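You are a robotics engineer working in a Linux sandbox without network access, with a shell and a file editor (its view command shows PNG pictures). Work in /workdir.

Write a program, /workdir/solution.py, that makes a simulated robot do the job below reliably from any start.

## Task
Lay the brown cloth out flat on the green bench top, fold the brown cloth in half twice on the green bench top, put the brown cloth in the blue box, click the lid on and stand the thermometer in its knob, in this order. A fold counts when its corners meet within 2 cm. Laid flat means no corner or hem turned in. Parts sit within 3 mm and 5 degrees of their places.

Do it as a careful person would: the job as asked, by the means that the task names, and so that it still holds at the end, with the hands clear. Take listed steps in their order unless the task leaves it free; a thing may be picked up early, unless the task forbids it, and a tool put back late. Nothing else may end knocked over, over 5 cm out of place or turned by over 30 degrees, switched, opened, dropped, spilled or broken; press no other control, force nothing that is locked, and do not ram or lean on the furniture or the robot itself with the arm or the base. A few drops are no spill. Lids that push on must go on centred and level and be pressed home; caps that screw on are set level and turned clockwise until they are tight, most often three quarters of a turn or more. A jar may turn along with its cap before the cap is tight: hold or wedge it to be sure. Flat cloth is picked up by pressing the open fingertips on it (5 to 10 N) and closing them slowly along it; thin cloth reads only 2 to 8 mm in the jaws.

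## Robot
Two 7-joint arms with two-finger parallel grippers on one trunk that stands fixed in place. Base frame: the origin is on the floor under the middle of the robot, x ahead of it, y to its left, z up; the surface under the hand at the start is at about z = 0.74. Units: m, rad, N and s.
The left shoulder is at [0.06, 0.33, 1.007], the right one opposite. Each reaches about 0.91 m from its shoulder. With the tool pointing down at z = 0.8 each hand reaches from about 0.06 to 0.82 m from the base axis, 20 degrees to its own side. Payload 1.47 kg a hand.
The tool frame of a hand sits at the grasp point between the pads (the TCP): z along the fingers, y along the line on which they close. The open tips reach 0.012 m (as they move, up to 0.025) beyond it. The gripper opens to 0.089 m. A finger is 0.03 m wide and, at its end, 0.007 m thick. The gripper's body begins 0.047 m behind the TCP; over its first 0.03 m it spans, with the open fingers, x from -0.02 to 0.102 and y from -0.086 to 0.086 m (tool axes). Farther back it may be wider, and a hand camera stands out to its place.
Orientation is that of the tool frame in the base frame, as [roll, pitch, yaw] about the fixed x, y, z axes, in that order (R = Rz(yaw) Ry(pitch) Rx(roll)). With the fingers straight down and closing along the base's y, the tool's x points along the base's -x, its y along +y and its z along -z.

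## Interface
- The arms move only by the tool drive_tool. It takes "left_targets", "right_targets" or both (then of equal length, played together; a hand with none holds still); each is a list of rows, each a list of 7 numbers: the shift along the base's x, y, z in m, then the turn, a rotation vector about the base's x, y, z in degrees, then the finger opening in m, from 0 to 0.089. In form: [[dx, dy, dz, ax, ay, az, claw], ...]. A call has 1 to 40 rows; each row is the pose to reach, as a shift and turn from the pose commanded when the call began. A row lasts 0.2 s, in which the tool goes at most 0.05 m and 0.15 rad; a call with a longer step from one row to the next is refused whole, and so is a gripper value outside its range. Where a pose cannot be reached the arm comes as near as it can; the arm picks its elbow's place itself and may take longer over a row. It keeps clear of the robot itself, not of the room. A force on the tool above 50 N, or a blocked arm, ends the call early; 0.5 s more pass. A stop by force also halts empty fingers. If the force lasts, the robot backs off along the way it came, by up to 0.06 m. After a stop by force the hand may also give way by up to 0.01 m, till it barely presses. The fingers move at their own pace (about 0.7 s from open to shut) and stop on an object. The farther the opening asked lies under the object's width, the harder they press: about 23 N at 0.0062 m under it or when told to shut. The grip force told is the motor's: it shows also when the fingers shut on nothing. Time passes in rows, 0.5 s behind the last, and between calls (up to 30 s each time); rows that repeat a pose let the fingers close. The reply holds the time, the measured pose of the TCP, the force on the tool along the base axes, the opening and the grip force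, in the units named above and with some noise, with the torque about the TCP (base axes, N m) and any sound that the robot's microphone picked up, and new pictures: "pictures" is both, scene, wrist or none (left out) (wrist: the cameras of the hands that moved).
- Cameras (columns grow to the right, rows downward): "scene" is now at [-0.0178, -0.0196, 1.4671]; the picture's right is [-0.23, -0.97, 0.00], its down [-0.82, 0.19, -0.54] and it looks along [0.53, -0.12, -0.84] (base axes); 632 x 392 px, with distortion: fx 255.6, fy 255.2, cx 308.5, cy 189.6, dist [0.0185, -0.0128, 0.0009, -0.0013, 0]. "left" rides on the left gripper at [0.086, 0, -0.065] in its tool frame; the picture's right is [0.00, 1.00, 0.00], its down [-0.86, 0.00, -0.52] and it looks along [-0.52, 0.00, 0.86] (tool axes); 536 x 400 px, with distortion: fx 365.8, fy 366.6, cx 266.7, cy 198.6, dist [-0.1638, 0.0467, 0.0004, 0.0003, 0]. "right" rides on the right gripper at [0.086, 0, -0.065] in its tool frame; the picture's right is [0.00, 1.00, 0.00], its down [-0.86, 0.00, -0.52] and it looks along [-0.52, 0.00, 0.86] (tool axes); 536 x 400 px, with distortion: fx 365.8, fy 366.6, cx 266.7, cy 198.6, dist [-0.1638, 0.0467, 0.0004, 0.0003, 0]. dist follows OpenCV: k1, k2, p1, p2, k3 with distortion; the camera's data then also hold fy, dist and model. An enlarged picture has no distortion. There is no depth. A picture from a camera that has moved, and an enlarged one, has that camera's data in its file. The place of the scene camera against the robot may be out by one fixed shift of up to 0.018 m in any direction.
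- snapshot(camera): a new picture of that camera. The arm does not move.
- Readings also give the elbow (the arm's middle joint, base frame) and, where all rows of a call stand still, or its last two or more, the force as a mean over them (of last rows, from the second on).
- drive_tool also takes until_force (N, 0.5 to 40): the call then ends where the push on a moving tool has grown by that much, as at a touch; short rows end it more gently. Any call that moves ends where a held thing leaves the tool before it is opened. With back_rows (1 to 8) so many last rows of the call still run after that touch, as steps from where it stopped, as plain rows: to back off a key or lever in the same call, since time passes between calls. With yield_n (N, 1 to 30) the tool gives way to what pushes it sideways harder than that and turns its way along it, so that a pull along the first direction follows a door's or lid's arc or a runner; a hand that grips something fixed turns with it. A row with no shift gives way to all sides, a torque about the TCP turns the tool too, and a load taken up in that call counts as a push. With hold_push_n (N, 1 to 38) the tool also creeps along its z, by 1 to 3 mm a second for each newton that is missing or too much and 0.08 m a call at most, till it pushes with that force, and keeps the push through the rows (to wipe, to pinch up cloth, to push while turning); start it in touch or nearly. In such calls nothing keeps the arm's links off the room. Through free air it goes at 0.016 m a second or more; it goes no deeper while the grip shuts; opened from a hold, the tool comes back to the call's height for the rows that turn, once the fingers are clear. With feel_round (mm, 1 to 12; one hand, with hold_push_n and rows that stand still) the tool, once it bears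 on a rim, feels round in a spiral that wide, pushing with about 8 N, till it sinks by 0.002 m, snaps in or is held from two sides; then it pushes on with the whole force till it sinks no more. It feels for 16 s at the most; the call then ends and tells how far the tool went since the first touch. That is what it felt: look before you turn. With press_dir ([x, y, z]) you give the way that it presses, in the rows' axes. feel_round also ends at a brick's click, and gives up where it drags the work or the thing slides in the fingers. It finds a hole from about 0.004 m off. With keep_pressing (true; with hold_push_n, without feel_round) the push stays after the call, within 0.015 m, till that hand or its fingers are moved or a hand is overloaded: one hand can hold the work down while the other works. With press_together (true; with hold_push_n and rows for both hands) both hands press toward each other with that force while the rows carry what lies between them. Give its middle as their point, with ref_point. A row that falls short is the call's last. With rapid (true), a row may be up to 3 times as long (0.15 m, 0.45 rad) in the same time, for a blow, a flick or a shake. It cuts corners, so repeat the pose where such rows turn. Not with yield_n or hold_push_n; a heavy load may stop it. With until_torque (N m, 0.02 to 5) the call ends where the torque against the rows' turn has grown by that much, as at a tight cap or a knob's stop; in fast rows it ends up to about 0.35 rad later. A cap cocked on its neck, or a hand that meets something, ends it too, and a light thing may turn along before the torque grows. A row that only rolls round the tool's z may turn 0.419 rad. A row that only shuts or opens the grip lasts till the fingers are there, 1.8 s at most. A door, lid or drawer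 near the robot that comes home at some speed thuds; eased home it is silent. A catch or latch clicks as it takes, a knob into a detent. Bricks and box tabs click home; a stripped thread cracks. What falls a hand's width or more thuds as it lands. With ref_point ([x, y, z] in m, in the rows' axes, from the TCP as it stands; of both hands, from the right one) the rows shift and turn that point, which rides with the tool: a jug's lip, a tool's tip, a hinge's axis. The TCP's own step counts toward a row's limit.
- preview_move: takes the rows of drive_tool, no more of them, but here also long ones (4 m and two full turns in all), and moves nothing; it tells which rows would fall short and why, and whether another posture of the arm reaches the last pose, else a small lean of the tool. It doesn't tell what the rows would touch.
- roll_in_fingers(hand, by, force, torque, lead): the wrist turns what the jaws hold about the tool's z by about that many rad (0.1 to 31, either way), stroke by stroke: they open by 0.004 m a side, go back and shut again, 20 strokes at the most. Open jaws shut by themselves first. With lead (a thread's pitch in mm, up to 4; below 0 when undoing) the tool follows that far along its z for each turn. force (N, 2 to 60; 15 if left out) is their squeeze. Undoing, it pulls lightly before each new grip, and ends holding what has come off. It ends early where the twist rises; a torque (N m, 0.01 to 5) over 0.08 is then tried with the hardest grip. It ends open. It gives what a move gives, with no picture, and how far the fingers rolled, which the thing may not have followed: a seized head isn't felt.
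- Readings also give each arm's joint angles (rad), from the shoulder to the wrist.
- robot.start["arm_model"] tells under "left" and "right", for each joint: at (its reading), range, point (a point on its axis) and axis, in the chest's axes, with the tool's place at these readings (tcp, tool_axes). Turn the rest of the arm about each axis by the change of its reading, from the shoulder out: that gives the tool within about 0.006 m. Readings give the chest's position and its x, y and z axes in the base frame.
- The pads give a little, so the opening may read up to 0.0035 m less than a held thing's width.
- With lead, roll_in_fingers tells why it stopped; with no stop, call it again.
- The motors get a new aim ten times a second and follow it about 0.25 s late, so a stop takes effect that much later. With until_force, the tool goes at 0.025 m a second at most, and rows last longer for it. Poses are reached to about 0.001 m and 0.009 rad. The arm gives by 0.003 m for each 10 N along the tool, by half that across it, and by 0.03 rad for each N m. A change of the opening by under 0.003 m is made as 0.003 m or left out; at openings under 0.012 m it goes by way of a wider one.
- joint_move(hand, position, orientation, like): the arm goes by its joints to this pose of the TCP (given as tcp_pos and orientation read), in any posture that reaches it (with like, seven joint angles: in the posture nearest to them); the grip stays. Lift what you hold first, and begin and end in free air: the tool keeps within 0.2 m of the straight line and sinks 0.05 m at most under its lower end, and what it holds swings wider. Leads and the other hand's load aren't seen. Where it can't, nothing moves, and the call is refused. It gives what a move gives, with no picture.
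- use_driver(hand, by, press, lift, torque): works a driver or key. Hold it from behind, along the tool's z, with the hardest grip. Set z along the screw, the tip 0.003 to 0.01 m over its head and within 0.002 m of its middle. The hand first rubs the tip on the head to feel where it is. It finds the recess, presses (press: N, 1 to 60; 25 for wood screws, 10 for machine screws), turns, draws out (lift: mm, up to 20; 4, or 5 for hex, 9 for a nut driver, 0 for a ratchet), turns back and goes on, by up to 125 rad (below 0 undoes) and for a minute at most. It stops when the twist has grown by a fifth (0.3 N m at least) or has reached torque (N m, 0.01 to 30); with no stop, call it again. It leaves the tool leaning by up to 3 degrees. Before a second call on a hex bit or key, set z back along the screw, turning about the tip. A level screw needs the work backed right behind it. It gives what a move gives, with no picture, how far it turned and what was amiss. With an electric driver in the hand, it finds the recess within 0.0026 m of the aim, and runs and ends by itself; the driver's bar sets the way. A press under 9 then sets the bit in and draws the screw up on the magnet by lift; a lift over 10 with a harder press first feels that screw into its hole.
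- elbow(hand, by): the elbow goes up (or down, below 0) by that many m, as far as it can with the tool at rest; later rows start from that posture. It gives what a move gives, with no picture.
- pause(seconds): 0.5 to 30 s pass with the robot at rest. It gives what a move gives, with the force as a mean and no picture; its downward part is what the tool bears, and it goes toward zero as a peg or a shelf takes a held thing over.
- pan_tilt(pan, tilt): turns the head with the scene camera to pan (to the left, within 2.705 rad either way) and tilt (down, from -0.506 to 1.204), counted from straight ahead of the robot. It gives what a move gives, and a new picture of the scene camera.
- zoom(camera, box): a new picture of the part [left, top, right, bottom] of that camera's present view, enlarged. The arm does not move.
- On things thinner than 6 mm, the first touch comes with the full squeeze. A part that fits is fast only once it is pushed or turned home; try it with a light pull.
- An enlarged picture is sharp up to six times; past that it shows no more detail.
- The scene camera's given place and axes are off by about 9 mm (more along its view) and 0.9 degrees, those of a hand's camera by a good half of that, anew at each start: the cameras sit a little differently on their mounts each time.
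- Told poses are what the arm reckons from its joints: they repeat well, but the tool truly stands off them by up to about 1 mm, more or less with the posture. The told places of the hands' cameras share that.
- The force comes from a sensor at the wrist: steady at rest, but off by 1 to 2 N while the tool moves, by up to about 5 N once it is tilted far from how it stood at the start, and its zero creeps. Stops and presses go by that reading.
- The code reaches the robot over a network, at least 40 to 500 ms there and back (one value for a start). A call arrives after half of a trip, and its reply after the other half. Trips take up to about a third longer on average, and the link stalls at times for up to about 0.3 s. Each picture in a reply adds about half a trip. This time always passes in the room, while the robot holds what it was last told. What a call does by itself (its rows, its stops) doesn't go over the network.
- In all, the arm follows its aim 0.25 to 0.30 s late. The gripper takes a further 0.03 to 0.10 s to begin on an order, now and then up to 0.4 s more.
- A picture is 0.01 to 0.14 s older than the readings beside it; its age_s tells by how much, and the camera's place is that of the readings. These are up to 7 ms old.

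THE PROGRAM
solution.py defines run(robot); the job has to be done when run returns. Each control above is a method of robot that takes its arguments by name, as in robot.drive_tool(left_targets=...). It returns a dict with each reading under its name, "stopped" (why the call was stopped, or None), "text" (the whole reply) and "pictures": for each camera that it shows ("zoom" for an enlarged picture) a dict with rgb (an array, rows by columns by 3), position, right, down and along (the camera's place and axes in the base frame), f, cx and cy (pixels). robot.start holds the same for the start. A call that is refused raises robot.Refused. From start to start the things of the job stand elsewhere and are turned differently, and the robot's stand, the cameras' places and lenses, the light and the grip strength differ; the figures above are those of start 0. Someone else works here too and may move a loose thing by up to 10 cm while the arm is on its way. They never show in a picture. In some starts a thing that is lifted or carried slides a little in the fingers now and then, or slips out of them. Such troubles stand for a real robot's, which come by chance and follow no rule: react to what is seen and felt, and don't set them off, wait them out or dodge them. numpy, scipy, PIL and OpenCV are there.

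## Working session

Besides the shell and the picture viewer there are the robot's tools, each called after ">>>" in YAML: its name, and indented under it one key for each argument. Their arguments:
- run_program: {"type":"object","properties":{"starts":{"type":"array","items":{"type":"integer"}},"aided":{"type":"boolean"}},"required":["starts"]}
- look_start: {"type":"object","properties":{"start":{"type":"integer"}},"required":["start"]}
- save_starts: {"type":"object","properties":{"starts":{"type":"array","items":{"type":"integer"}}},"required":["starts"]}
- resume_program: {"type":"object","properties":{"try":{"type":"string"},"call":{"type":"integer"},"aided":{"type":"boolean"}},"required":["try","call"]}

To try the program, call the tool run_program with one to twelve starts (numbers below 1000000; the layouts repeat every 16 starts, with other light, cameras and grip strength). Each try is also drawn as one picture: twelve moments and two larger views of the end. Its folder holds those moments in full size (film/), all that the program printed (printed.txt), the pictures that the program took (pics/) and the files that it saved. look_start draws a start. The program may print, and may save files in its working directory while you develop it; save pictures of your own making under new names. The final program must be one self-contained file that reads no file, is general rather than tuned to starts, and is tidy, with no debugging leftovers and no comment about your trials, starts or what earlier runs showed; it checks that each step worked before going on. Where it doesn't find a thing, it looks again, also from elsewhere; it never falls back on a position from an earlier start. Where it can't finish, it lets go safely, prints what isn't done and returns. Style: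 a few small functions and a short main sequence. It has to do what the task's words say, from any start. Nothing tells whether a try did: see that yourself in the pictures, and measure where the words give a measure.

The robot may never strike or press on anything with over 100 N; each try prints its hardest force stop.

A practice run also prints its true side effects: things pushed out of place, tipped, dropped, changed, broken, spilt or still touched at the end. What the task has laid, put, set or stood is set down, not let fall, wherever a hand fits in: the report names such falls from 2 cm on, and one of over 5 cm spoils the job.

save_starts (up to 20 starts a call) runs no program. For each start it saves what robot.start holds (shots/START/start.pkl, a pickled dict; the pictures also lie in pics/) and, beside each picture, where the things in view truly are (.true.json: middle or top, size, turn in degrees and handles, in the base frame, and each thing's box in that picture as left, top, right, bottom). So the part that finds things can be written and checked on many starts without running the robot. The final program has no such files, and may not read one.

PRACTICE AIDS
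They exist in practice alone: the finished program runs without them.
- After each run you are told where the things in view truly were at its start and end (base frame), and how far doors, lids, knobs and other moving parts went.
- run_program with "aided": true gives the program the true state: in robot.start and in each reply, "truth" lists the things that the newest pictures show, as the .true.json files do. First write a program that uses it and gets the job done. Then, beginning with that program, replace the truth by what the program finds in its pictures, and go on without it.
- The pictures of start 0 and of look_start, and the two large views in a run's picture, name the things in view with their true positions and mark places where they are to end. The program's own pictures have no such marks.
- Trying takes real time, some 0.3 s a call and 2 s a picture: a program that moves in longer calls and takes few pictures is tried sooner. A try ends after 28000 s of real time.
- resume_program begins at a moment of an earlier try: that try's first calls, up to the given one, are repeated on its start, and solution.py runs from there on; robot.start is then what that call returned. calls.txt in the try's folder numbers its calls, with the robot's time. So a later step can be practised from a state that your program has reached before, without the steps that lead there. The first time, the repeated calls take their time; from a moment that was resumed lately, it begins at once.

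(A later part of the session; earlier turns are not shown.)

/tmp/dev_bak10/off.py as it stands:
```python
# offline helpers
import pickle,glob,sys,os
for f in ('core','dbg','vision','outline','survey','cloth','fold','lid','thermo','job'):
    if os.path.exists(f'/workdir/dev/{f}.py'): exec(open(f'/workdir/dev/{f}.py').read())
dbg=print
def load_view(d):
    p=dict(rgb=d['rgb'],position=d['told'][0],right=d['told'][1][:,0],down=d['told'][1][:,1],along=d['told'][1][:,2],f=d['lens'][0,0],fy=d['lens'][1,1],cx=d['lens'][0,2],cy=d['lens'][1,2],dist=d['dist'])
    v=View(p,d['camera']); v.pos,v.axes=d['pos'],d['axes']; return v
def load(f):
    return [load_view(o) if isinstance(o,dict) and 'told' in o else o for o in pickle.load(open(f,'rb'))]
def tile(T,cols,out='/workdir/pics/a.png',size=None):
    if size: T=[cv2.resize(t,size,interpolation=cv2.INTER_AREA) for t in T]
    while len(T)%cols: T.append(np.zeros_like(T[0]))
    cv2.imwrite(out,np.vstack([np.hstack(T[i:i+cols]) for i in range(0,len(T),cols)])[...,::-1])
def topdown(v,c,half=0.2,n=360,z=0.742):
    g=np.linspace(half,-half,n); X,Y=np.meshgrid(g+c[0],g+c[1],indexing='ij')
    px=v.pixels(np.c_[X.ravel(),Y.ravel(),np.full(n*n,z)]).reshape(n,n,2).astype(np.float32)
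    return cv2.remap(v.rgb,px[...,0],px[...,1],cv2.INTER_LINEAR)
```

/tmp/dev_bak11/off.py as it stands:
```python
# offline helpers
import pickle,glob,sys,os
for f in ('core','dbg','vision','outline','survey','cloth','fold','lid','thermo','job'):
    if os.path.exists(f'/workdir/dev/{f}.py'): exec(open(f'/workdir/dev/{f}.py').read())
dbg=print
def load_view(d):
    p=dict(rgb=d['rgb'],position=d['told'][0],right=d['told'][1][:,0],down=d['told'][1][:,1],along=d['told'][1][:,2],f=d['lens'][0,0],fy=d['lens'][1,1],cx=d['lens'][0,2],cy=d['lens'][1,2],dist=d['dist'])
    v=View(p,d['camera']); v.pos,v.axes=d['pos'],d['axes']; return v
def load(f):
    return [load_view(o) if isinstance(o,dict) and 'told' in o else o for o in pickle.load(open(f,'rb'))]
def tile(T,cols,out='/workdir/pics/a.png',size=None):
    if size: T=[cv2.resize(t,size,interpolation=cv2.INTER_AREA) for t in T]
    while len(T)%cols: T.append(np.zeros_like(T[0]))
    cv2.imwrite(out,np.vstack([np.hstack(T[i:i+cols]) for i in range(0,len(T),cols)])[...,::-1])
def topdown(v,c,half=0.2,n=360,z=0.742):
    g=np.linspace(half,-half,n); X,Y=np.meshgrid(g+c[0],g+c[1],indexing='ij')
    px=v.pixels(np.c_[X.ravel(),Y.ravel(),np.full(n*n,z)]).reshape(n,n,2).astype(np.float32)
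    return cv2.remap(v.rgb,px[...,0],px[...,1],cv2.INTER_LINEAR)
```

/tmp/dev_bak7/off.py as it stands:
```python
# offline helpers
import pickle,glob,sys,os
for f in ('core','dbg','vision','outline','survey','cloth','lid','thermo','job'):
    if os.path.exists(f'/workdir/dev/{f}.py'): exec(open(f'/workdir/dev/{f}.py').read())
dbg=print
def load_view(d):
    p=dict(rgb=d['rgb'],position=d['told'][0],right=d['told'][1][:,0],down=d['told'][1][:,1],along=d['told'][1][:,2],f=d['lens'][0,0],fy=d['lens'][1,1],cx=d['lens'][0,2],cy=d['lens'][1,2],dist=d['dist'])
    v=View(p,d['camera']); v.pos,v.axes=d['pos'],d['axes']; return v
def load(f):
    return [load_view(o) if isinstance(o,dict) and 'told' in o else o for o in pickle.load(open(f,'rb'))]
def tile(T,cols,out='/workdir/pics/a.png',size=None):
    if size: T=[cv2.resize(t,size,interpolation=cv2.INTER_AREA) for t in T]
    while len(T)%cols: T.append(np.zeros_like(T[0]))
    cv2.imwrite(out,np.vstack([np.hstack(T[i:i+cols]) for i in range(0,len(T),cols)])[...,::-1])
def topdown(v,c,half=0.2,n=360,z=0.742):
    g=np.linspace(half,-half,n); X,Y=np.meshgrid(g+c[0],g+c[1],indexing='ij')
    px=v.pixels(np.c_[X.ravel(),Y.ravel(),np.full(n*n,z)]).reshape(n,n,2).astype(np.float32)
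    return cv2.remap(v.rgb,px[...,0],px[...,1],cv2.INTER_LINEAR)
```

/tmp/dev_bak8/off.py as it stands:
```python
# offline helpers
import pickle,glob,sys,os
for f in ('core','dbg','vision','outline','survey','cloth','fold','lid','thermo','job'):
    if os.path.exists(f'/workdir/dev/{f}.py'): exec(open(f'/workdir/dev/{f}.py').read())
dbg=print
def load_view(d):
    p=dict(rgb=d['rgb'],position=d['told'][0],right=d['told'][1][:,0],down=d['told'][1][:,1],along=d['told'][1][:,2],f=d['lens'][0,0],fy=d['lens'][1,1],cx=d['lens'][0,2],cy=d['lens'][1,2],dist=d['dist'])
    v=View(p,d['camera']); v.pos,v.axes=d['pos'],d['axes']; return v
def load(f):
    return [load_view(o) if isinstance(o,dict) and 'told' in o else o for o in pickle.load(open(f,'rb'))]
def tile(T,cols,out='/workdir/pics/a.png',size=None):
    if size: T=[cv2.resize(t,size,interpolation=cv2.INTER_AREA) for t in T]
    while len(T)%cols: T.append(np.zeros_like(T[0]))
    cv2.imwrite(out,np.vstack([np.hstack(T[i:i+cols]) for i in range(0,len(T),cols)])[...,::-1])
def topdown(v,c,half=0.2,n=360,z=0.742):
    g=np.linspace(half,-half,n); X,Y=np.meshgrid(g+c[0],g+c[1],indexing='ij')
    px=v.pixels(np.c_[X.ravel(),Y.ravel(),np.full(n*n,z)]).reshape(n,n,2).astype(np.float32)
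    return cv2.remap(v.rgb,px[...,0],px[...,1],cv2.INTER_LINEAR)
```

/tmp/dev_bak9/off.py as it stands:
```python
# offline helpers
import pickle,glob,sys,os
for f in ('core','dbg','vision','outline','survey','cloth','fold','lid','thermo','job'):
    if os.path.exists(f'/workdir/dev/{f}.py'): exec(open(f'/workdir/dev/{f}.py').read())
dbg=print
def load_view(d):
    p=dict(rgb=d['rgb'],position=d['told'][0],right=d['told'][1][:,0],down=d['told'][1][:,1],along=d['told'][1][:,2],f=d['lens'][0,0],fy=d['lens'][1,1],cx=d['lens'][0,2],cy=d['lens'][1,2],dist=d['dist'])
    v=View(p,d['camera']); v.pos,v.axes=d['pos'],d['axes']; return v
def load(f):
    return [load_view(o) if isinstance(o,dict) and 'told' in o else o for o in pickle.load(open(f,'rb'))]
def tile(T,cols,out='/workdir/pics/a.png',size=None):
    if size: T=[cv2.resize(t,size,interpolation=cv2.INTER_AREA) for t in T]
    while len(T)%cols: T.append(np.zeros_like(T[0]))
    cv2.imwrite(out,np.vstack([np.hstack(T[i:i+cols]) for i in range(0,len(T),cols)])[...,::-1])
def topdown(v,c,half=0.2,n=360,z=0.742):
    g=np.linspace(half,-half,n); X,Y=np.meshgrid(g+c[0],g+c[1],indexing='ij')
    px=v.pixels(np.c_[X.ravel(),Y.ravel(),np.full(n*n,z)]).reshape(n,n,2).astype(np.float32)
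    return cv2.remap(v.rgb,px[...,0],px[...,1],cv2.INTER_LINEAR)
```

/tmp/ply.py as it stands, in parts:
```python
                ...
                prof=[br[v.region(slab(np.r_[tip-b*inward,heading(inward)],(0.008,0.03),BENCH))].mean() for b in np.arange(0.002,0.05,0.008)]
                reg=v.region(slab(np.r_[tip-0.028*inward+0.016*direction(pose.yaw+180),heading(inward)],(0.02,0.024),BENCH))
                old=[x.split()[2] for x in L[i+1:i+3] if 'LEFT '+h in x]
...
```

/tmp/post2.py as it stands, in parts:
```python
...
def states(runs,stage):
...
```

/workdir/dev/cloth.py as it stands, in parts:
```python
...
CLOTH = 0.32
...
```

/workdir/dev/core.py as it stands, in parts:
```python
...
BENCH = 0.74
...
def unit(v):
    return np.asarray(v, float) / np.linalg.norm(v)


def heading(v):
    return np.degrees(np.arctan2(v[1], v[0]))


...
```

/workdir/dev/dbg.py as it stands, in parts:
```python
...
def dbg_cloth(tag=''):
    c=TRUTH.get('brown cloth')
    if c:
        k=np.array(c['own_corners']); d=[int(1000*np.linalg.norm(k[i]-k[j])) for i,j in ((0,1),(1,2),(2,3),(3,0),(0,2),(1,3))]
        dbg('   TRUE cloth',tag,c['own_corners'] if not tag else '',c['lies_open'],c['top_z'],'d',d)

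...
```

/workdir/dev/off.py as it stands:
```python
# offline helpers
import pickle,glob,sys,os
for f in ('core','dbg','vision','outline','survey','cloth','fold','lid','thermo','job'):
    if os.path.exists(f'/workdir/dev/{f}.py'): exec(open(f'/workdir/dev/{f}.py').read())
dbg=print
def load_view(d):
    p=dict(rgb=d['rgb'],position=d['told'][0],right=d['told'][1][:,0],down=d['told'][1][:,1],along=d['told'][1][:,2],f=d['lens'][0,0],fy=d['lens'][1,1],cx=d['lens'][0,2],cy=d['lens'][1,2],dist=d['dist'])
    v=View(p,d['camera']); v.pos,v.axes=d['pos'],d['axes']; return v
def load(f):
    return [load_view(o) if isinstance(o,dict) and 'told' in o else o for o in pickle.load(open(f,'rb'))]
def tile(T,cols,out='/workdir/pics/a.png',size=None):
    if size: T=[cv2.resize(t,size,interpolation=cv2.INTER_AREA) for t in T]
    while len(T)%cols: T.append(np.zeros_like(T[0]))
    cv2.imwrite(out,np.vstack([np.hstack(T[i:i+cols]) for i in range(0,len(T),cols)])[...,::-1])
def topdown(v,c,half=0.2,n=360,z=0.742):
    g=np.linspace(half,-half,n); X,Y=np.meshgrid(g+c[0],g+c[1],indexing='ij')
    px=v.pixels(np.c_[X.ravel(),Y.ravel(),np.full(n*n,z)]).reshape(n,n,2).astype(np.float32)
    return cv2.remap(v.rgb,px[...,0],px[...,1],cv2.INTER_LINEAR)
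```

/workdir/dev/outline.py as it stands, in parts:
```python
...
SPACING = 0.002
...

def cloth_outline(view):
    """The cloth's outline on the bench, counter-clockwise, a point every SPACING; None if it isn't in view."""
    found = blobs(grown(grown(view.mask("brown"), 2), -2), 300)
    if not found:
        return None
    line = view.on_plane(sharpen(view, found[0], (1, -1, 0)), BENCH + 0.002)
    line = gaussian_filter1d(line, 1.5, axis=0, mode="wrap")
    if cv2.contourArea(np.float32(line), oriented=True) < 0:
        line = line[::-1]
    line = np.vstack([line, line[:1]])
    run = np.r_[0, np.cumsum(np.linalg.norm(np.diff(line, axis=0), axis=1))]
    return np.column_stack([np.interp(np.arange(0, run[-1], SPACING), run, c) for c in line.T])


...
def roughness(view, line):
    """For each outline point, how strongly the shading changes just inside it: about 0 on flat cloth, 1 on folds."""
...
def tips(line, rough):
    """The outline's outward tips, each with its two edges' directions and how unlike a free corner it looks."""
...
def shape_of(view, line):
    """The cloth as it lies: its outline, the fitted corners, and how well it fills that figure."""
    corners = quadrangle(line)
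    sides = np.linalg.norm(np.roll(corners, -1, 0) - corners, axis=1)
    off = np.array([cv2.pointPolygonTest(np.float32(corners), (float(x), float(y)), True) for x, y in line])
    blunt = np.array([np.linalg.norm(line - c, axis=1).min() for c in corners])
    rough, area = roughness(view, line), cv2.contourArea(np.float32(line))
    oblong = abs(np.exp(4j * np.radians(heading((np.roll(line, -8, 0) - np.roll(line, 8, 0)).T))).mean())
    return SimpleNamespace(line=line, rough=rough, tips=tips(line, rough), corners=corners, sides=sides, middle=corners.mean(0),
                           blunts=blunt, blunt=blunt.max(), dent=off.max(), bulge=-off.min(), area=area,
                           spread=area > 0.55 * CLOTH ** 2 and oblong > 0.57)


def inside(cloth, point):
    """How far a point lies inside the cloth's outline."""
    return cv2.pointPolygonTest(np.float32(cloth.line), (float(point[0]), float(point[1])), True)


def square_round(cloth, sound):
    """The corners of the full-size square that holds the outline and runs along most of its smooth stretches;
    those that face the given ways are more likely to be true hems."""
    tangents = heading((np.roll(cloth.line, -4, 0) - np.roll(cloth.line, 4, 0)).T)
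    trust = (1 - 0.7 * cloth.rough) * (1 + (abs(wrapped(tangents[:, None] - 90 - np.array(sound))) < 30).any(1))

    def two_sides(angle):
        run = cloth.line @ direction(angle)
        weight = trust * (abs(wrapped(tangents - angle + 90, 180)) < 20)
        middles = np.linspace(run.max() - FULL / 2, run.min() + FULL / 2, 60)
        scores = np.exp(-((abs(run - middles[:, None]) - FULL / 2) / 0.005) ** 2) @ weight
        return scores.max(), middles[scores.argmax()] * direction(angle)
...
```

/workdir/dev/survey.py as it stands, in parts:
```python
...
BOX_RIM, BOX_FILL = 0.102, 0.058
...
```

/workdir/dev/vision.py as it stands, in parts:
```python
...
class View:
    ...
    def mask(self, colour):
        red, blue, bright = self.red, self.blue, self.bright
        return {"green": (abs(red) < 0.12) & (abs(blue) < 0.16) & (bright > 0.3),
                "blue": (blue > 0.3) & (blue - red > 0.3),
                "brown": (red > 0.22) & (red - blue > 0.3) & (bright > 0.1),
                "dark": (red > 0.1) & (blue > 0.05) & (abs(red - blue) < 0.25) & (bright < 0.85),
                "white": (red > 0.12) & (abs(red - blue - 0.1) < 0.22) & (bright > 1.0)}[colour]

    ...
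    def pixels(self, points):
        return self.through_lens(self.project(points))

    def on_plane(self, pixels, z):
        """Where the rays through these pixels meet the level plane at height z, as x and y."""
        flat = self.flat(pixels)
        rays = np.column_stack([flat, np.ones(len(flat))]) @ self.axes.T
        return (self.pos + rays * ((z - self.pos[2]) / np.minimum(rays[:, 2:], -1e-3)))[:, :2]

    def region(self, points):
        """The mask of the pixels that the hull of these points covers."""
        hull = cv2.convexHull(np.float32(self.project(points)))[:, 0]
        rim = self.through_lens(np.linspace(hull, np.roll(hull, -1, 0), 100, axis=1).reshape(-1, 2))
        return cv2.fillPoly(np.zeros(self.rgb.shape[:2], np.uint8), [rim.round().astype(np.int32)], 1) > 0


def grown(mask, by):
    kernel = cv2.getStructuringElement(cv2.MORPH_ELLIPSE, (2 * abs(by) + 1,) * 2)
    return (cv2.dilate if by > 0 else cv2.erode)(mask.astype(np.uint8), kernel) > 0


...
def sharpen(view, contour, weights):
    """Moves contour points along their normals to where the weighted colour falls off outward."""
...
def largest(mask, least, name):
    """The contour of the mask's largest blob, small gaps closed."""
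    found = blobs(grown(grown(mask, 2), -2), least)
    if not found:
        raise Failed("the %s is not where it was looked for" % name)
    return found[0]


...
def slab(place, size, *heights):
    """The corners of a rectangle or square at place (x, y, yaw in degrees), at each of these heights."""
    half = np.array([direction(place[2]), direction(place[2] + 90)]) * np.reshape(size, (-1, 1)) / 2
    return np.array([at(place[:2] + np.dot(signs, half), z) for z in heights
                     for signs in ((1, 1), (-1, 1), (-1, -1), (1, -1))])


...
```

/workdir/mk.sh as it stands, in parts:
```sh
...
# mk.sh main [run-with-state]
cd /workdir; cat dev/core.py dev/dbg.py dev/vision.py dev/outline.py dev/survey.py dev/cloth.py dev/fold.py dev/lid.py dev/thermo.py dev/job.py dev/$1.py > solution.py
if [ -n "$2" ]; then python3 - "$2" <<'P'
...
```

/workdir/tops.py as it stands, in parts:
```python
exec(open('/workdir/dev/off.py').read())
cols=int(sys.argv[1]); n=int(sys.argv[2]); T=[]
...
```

View /workdir/pics/a.png

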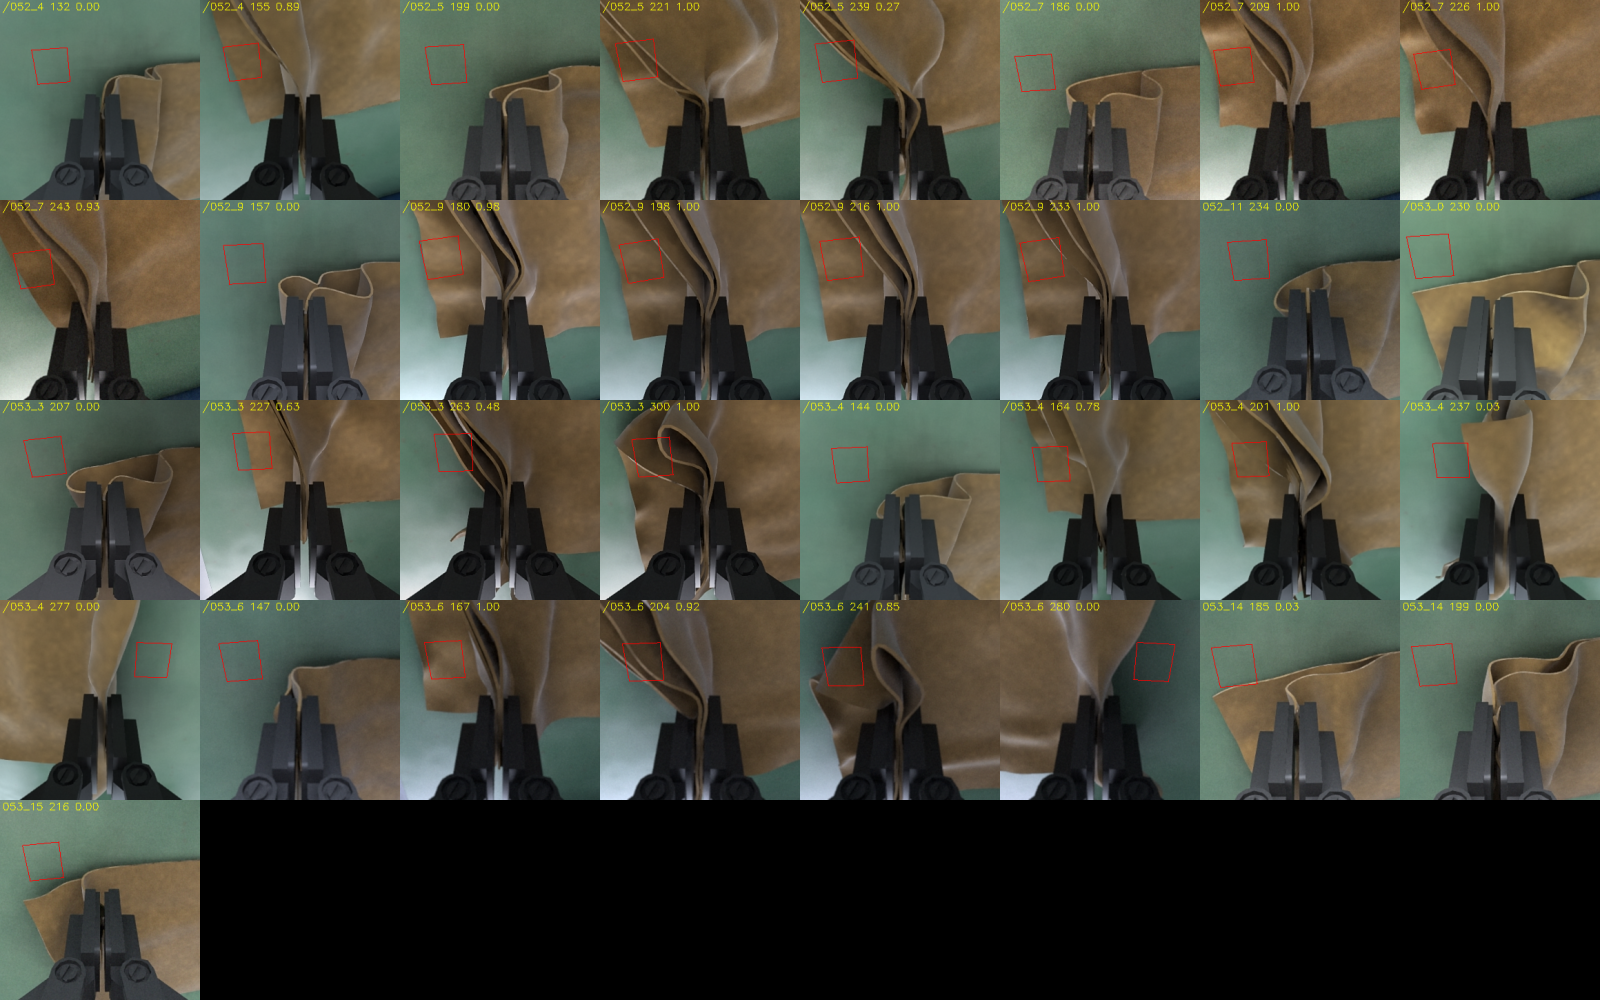

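```bash
cd /workdir && sed -i 's/+0.016\*direction(pose.yaw+180)/+0.018*direction(pose.yaw)/' /tmp/ply.py && python3 /tmp/ply.py 052 053 2>&1 | grep left | awk '{printf "%s ", $8}'
```

```text
0.00 0.00 0.00 0.00 0.00 0.02 0.00 0.00 0.00 0.00 0.00 0.00 
```

View /workdir/pics/a.png

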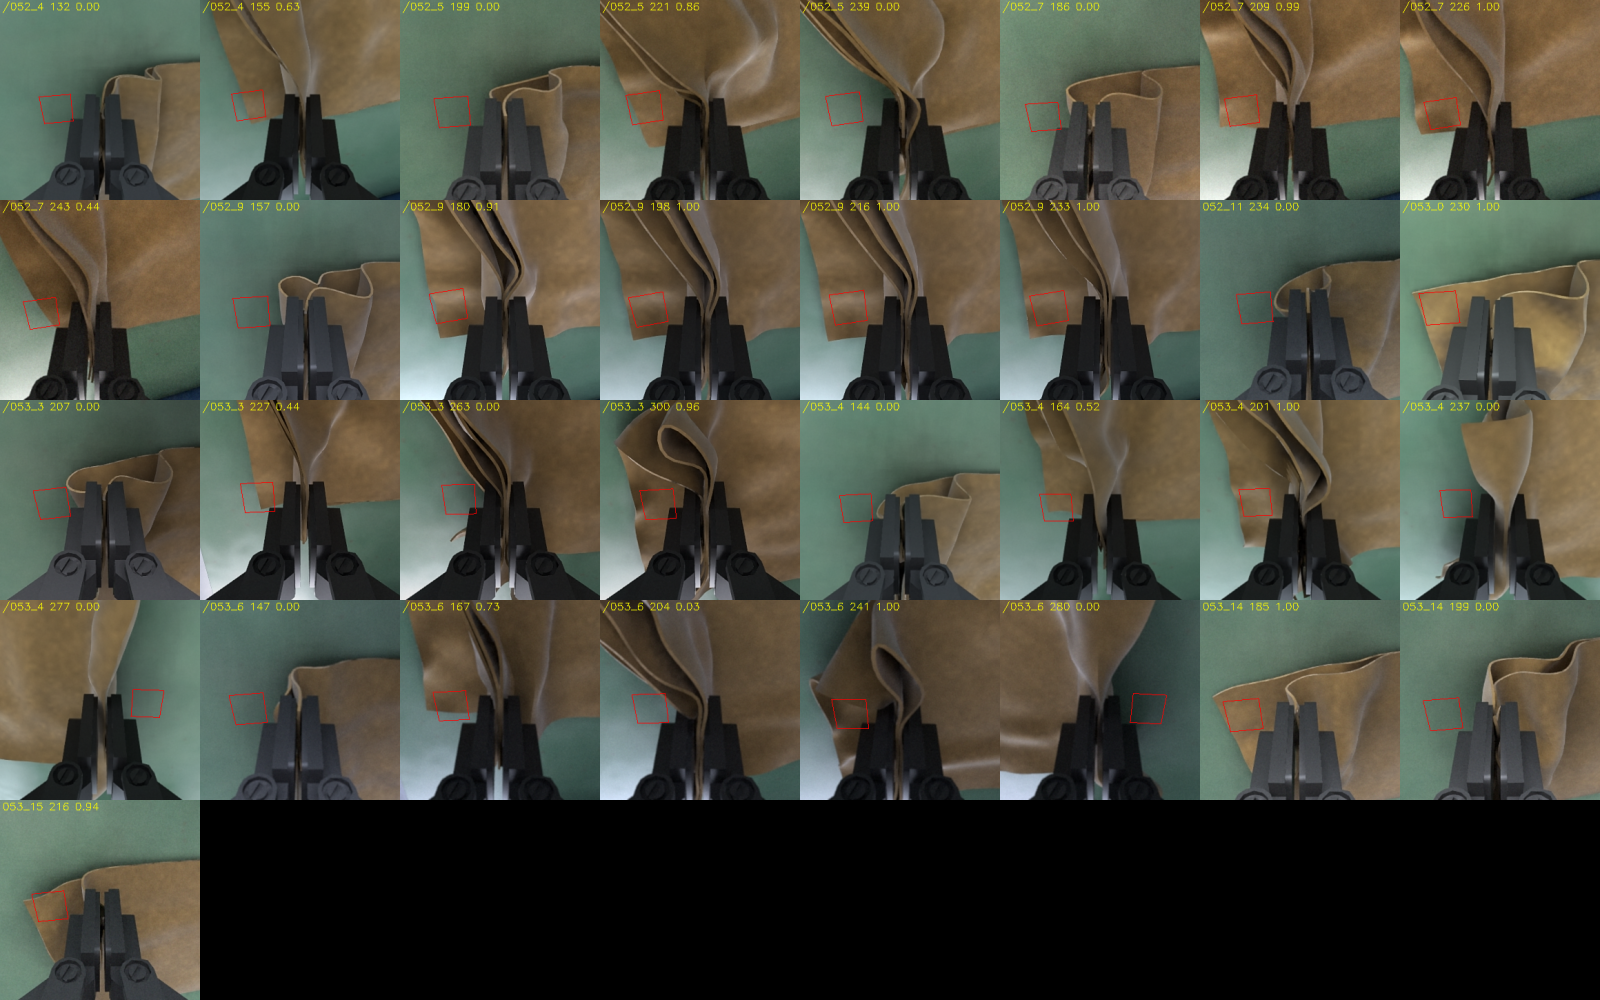

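```bash
cd /workdir && ls runs/05[123]_start*/*boxed.pkl; python3 - <<'E'
exec(open('/workdir/dev/off.py').read())
T=[]
for f in sorted(glob.glob('/workdir/runs/05[123]_start*/*boxed.pkl')):
    v,box,tr=load(f); k=np.array(tr['own_corners'])
    if k[:,2].min()<0.79: continue
    im=v.rgb.copy()
    for p in v.pixels(k): cv2.circle(im,(int(p[0]),int(p[1])),2,(255,0,0),-1)
    cv2.putText(im,f[14:26]+' %d'%(1000*np.linalg.norm(k[:,None]-k,axis=2).max()),(3,20),0,0.7,(255,255,0),2); T.append(im); print(f,im.shape)
tile(T,3,size=(520,440))
E
```

```text
runs/051_start11/008_boxed.pkl
runs/051_start3/007_boxed.pkl
runs/051_start5/007_boxed.pkl
runs/051_start6/005_boxed.pkl
runs/052_start4/006_boxed.pkl
runs/052_start5/012_boxed.pkl
runs/052_start5/014_boxed.pkl
runs/052_start7/010_boxed.pkl
runs/052_start7/012_boxed.pkl
runs/052_start7/014_boxed.pkl
runs/052_start9/008_boxed.pkl
runs/052_start9/010_boxed.pkl
runs/052_start9/012_boxed.pkl
runs/052_start9/014_boxed.pkl
runs/053_start3/016_boxed.pkl
runs/053_start4/014_boxed.pkl
runs/053_start6/013_boxed.pkl
/workdir/runs/051_start11/008_boxed.pkl (389, 632, 3)
/workdir/runs/051_start3/007_boxed.pkl (389, 632, 3)
/workdir/runs/051_start5/007_boxed.pkl (389, 632, 3)
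/workdir/runs/051_start6/005_boxed.pkl (389, 632, 3)
/workdir/runs/052_start4/006_boxed.pkl (389, 632, 3)
/workdir/runs/052_start5/014_boxed.pkl (389, 632, 3)
/workdir/runs/053_start3/016_boxed.pkl (389, 632, 3)
/workdir/runs/053_start4/014_boxed.pkl (389, 632, 3)
/workdir/runs/053_start6/013_boxed.pkl (389, 632, 3)
```

View /workdir/pics/a.png

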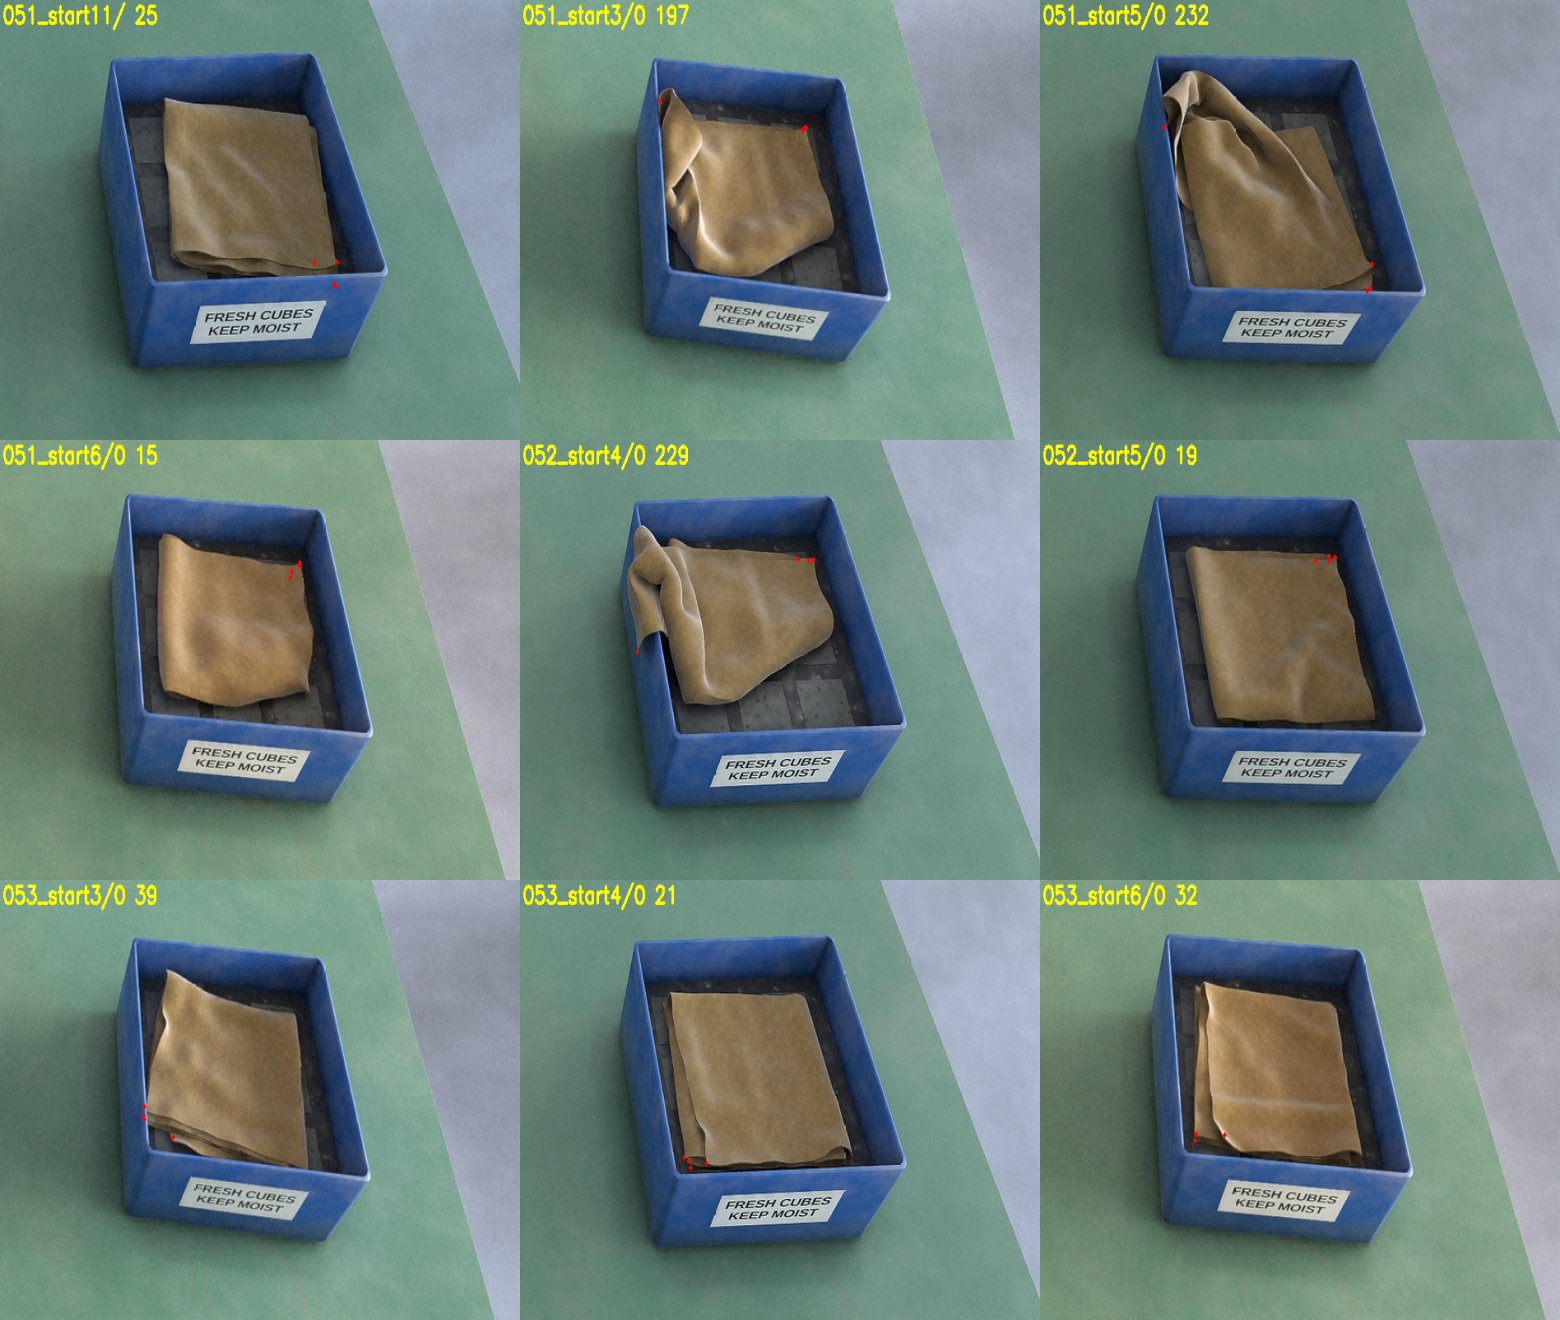

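```bash
cd /workdir && python3 - <<'E'
import re
def sub(f,a,b,n=1):
    s=open(f).read(); assert s.count(a)>=1,(f,a); open(f,'w').write(s.replace(a,b) if n==0 else s.replace(a,b,n))
def cut(f,a,b,new=''):
    s=open(f).read(); i=s.index(a); j=s.index(b,i) if b else len(s); open(f,'w').write(s[:i]+new+s[j:])
O='dev/outline.py'
cut(O,'def cloth_outline','    line = gaussian_filter1d(line, 1.5','''def cloth_outline(view, level=BENCH):
    """The outline of the cloth that lies at this level, counter-clockwise, a point every SPACING."""
    line = view.on_plane(sharpen(view, largest(view.mask("brown"), 300, "cloth"), (1, -1, 0)), level + 0.002)
''')
cut(O,'    off = np.array([cv2.pointPolygonTest','def inside','''    off = np.array([cv2.pointPolygonTest(np.float32(corners), (float(x), float(y)), True) for x, y in line])
    distances = np.linalg.norm(line[:, None] - corners, axis=2)
    rough, area = roughness(view, line), cv2.contourArea(np.float32(line))
    oblong = abs(np.exp(4j * np.radians(heading((np.roll(line, -8, 0) - np.roll(line, 8, 0)).T))).mean())
    return SimpleNamespace(view=view, line=line, rough=rough, tips=tips(line, rough), corners=corners, sides=sides,
                           middle=corners.mean(0), blunt=distances.min(0), dent=off[distances.min(1) > 0.05].max(initial=0),
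                           bulge=-off.min(), area=area, spread=area > 0.55 * CLOTH ** 2 and oblong > 0.57)


def stagger(cloth):
    """How far from the packet's open corner, the near right one, the hems of its plies show; 1 if one lies across it."""
    k = np.argmin(cloth.corners.sum(1))
    edges = np.array([unit(cloth.corners[k + other] - cloth.corners[k]) for other in (-3, -1)])
    grid = cloth.corners[k] + np.mgrid[:160, :160].reshape(2, -1).T @ edges / 1000
    where = cloth.view.pixels(np.column_stack([grid, np.full(len(grid), BENCH + 0.002)])).reshape(160, 160, 2)
    shade = np.log(cv2.GaussianBlur(cloth.view.rgb[..., 0].astype(np.float32), (0, 0), 0.8) + 4)
    shade = cv2.remap(shade, np.float32(where), None, cv2.INTER_LINEAR)
    seams = cv2.GaussianBlur(shade, (0, 0), 0.5) - cv2.GaussianBlur(shade, (0, 0), 1.6)
    profiles = abs(cv2.blur(seams, (7, 1)))[:50, 14:28].mean(1), abs(cv2.blur(seams, (1, 7)))[28:45, :35].mean(0)
    if (cv2.blur(abs(seams), (4, 4))[32:140, 20:140] > 0.035).sum() > 150:
        return 1.0
    return np.hypot(*(np.flatnonzero(np.r_[1, profile] > 0.03).max() for profile in profiles)) / 1000


''')
E
python3 - <<'E'
exec(open('/workdir/dev/off.py').read())
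for f in sorted(glob.glob('/workdir/runs/0[345]*_start*/*boxed.pkl')):
    v,box,tr=load(f); k=np.array(tr['own_corners'])
    if len(k)<4 or k[:,2].max()<0.79: continue
    brown = grown(v.mask("brown"), -2); boxed = v.region(slab(box, 0.222, BENCH + BOX_RIM))[brown].mean()
    c=shape_of(v,cloth_outline(v,BENCH+BOX_FILL+0.004))
    print(f[14:26],'%d'%(1000*np.linalg.norm(k[:,None]-k,axis=2).max()),'boxed %.3f'%boxed,c.sides.round(3),'dent %.3f bulge %.3f blunt %.3f area %.3f'%(c.dent,c.bulge,c.blunt.max(),c.area/0.16**2), 'out %.3f'%(abs(Rot.from_euler('z',-box[2],degrees=True).apply(np.c_[c.line-box[:2],0*c.line[:,0]])).max()))
exec(open('/tmp/post2.py').read().split("if __name__")[0])
for name,v,line,tr in states(['051','052','053'],1):
    c=shape_of(v,line); k=np.array(tr['own_corners'])
    if c.area<0.35*CLOTH**2: print(name,int(1000*np.linalg.norm(k[:,None]-k,axis=2).max()),'%.3f'%stagger(c),c.sides.round(3),'%.3f %.3f'%(c.dent,c.bulge))
E
```

```text
037_start1/0 30 boxed 1.000 [0.157 0.175 0.158 0.161] dent 0.003 bulge 0.008 blunt 0.017 area 1.023 out 0.097
037_start10/ 26 boxed 1.000 [0.165 0.177 0.172 0.161] dent 0.003 bulge 0.004 blunt 0.008 area 1.095 out 0.098
037_start11/ 17 boxed 1.000 [0.165 0.163 0.168 0.167] dent 0.004 bulge 0.003 blunt 0.006 area 1.066 out 0.093
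037_start5/0 25 boxed 1.000 [0.17  0.174 0.167 0.162] dent 0.002 bulge 0.003 blunt 0.015 area 1.094 out 0.090
037_start6/0 42 boxed 1.000 [0.174 0.18  0.152 0.164] dent 0.004 bulge 0.010 blunt 0.009 area 1.089 out 0.103
037_start7/0 23 boxed 1.000 [0.167 0.172 0.159 0.162] dent 0.001 bulge 0.004 blunt 0.017 area 1.052 out 0.091
037_start9/0 31 boxed 1.000 [0.155 0.175 0.167 0.161] dent 0.001 bulge 0.006 blunt 0.005 area 1.055 out 0.095
038_start0/0 97 boxed 1.000 [0.176 0.199 0.237 0.164] dent 0.035 bulge 0.014 blunt 0.054 area 1.353 out 0.135
038_start10/ 40 boxed 1.000 [0.168 0.175 0.187 0.162] dent 0.002 bulge 0.014 blunt 0.018 area 1.149 out 0.113
038_start2/0 49 boxed 1.000 [0.168 0.181 0.17  0.162] dent 0.003 bulge 0.011 blunt 0.021 area 1.105 out 0.110
038_start4/0 35 boxed 1.000 [0.155 0.179 0.166 0.169] dent 0.001 bulge 0.009 blunt 0.015 area 1.080 out 0.103
046_start6/0 30 boxed 1.000 [0.161 0.176 0.167 0.177] dent 0.001 bulge 0.013 blunt 0.004 area 1.136 out 0.092
047_start10/ 34 boxed 1.000 [0.164 0.173 0.159 0.162] dent 0.001 bulge 0.006 blunt 0.005 area 1.061 out 0.089
047_start2/0 42 boxed 1.000 [0.164 0.174 0.16  0.176] dent 0.005 bulge 0.008 blunt 0.007 area 1.101 out 0.091
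049_start3/0 92 boxed 1.000 [0.132 0.138 0.165 0.172] dent 0.001 bulge 0.022 blunt 0.018 area 0.902 out 0.093
049_start5/0 40 boxed 1.000 [0.165 0.167 0.166 0.161] dent 0.002 bulge 0.005 blunt 0.005 area 1.061 out 0.101
049_start6/0 213 boxed 0.876 [0.166 0.19  0.121 0.216] dent 0.026 bulge 0.020 blunt 0.038 area 1.005 out 0.153
051_start11/ 25 boxed 1.000 [0.163 0.164 0.181 0.161] dent 0.001 bulge 0.002 blunt 0.013 area 1.072 out 0.109
051_start3/0 197 boxed 1.000 [0.126 0.176 0.169 0.178] dent 0.006 bulge 0.033 blunt 0.020 area 1.040 out 0.110
051_start5/0 232 boxed 1.000 [0.159 0.187 0.234 0.166] dent 0.024 bulge 0.010 blunt 0.040 area 1.176 out 0.129
051_start6/0 15 boxed 1.000 [0.132 0.168 0.172 0.16 ] dent 0.001 bulge 0.011 blunt 0.016 area 0.954 out 0.103
052_start4/0 229 boxed 0.941 [0.13  0.217 0.17  0.191] dent 0.040 bulge 0.015 blunt 0.049 area 1.014 out 0.122
052_start5/0 19 boxed 1.000 [0.161 0.163 0.17  0.161] dent 0.002 bulge 0.004 blunt 0.005 area 1.048 out 0.096
053_start3/0 39 boxed 1.000 [0.158 0.157 0.179 0.176] dent 0.003 bulge 0.011 blunt 0.015 area 1.094 out 0.110
053_start4/0 21 boxed 1.000 [0.166 0.16  0.175 0.171] dent 0.001 bulge 0.002 blunt 0.008 area 1.094 out 0.088
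053_start6/0 32 boxed 1.000 [0.166 0.16  0.172 0.173] dent 0.002 bulge 0.003 blunt 0.009 area 1.088 out 0.094
051_3#5 12 0.017 [0.171 0.164 0.164 0.163] 0.001 0.002
051_5#5 15 0.016 [0.166 0.165 0.167 0.162] 0.001 0.001
051_6#4 14 0.015 [0.167 0.164 0.167 0.164] 0.001 0.001
051_9#8 15 0.019 [0.174 0.163 0.17  0.166] 0.000 0.002
051_11#5 17 0.020 [0.174 0.165 0.167 0.163] 0.001 0.001
052_4#5 10 0.014 [0.168 0.164 0.167 0.164] 0.001 0.001
052_5#10 10 0.010 [0.169 0.166 0.168 0.164] 0.001 0.001
052_7#8 273 0.016 [0.169 0.162 0.165 0.163] 0.001 0.002
052_9#7 22 0.025 [0.176 0.165 0.165 0.164] 0.000 0.002
052_11#8 15 0.018 [0.169 0.163 0.166 0.16 ] 0.001 0.001
053_3#8 13 0.013 [0.166 0.163 0.164 0.164] 0.001 0.003
053_4#7 17 0.015 [0.17  0.165 0.167 0.171] 0.000 0.003
053_6#6 24 0.026 [0.169 0.165 0.165 0.164] 0.001 0.002
053_14#9 27 0.028 [0.174 0.165 0.165 0.17 ] 0.002 0.005
053_15#9 140 1.000 [0.167 0.164 0.165 0.164] 0.001 0.001
```

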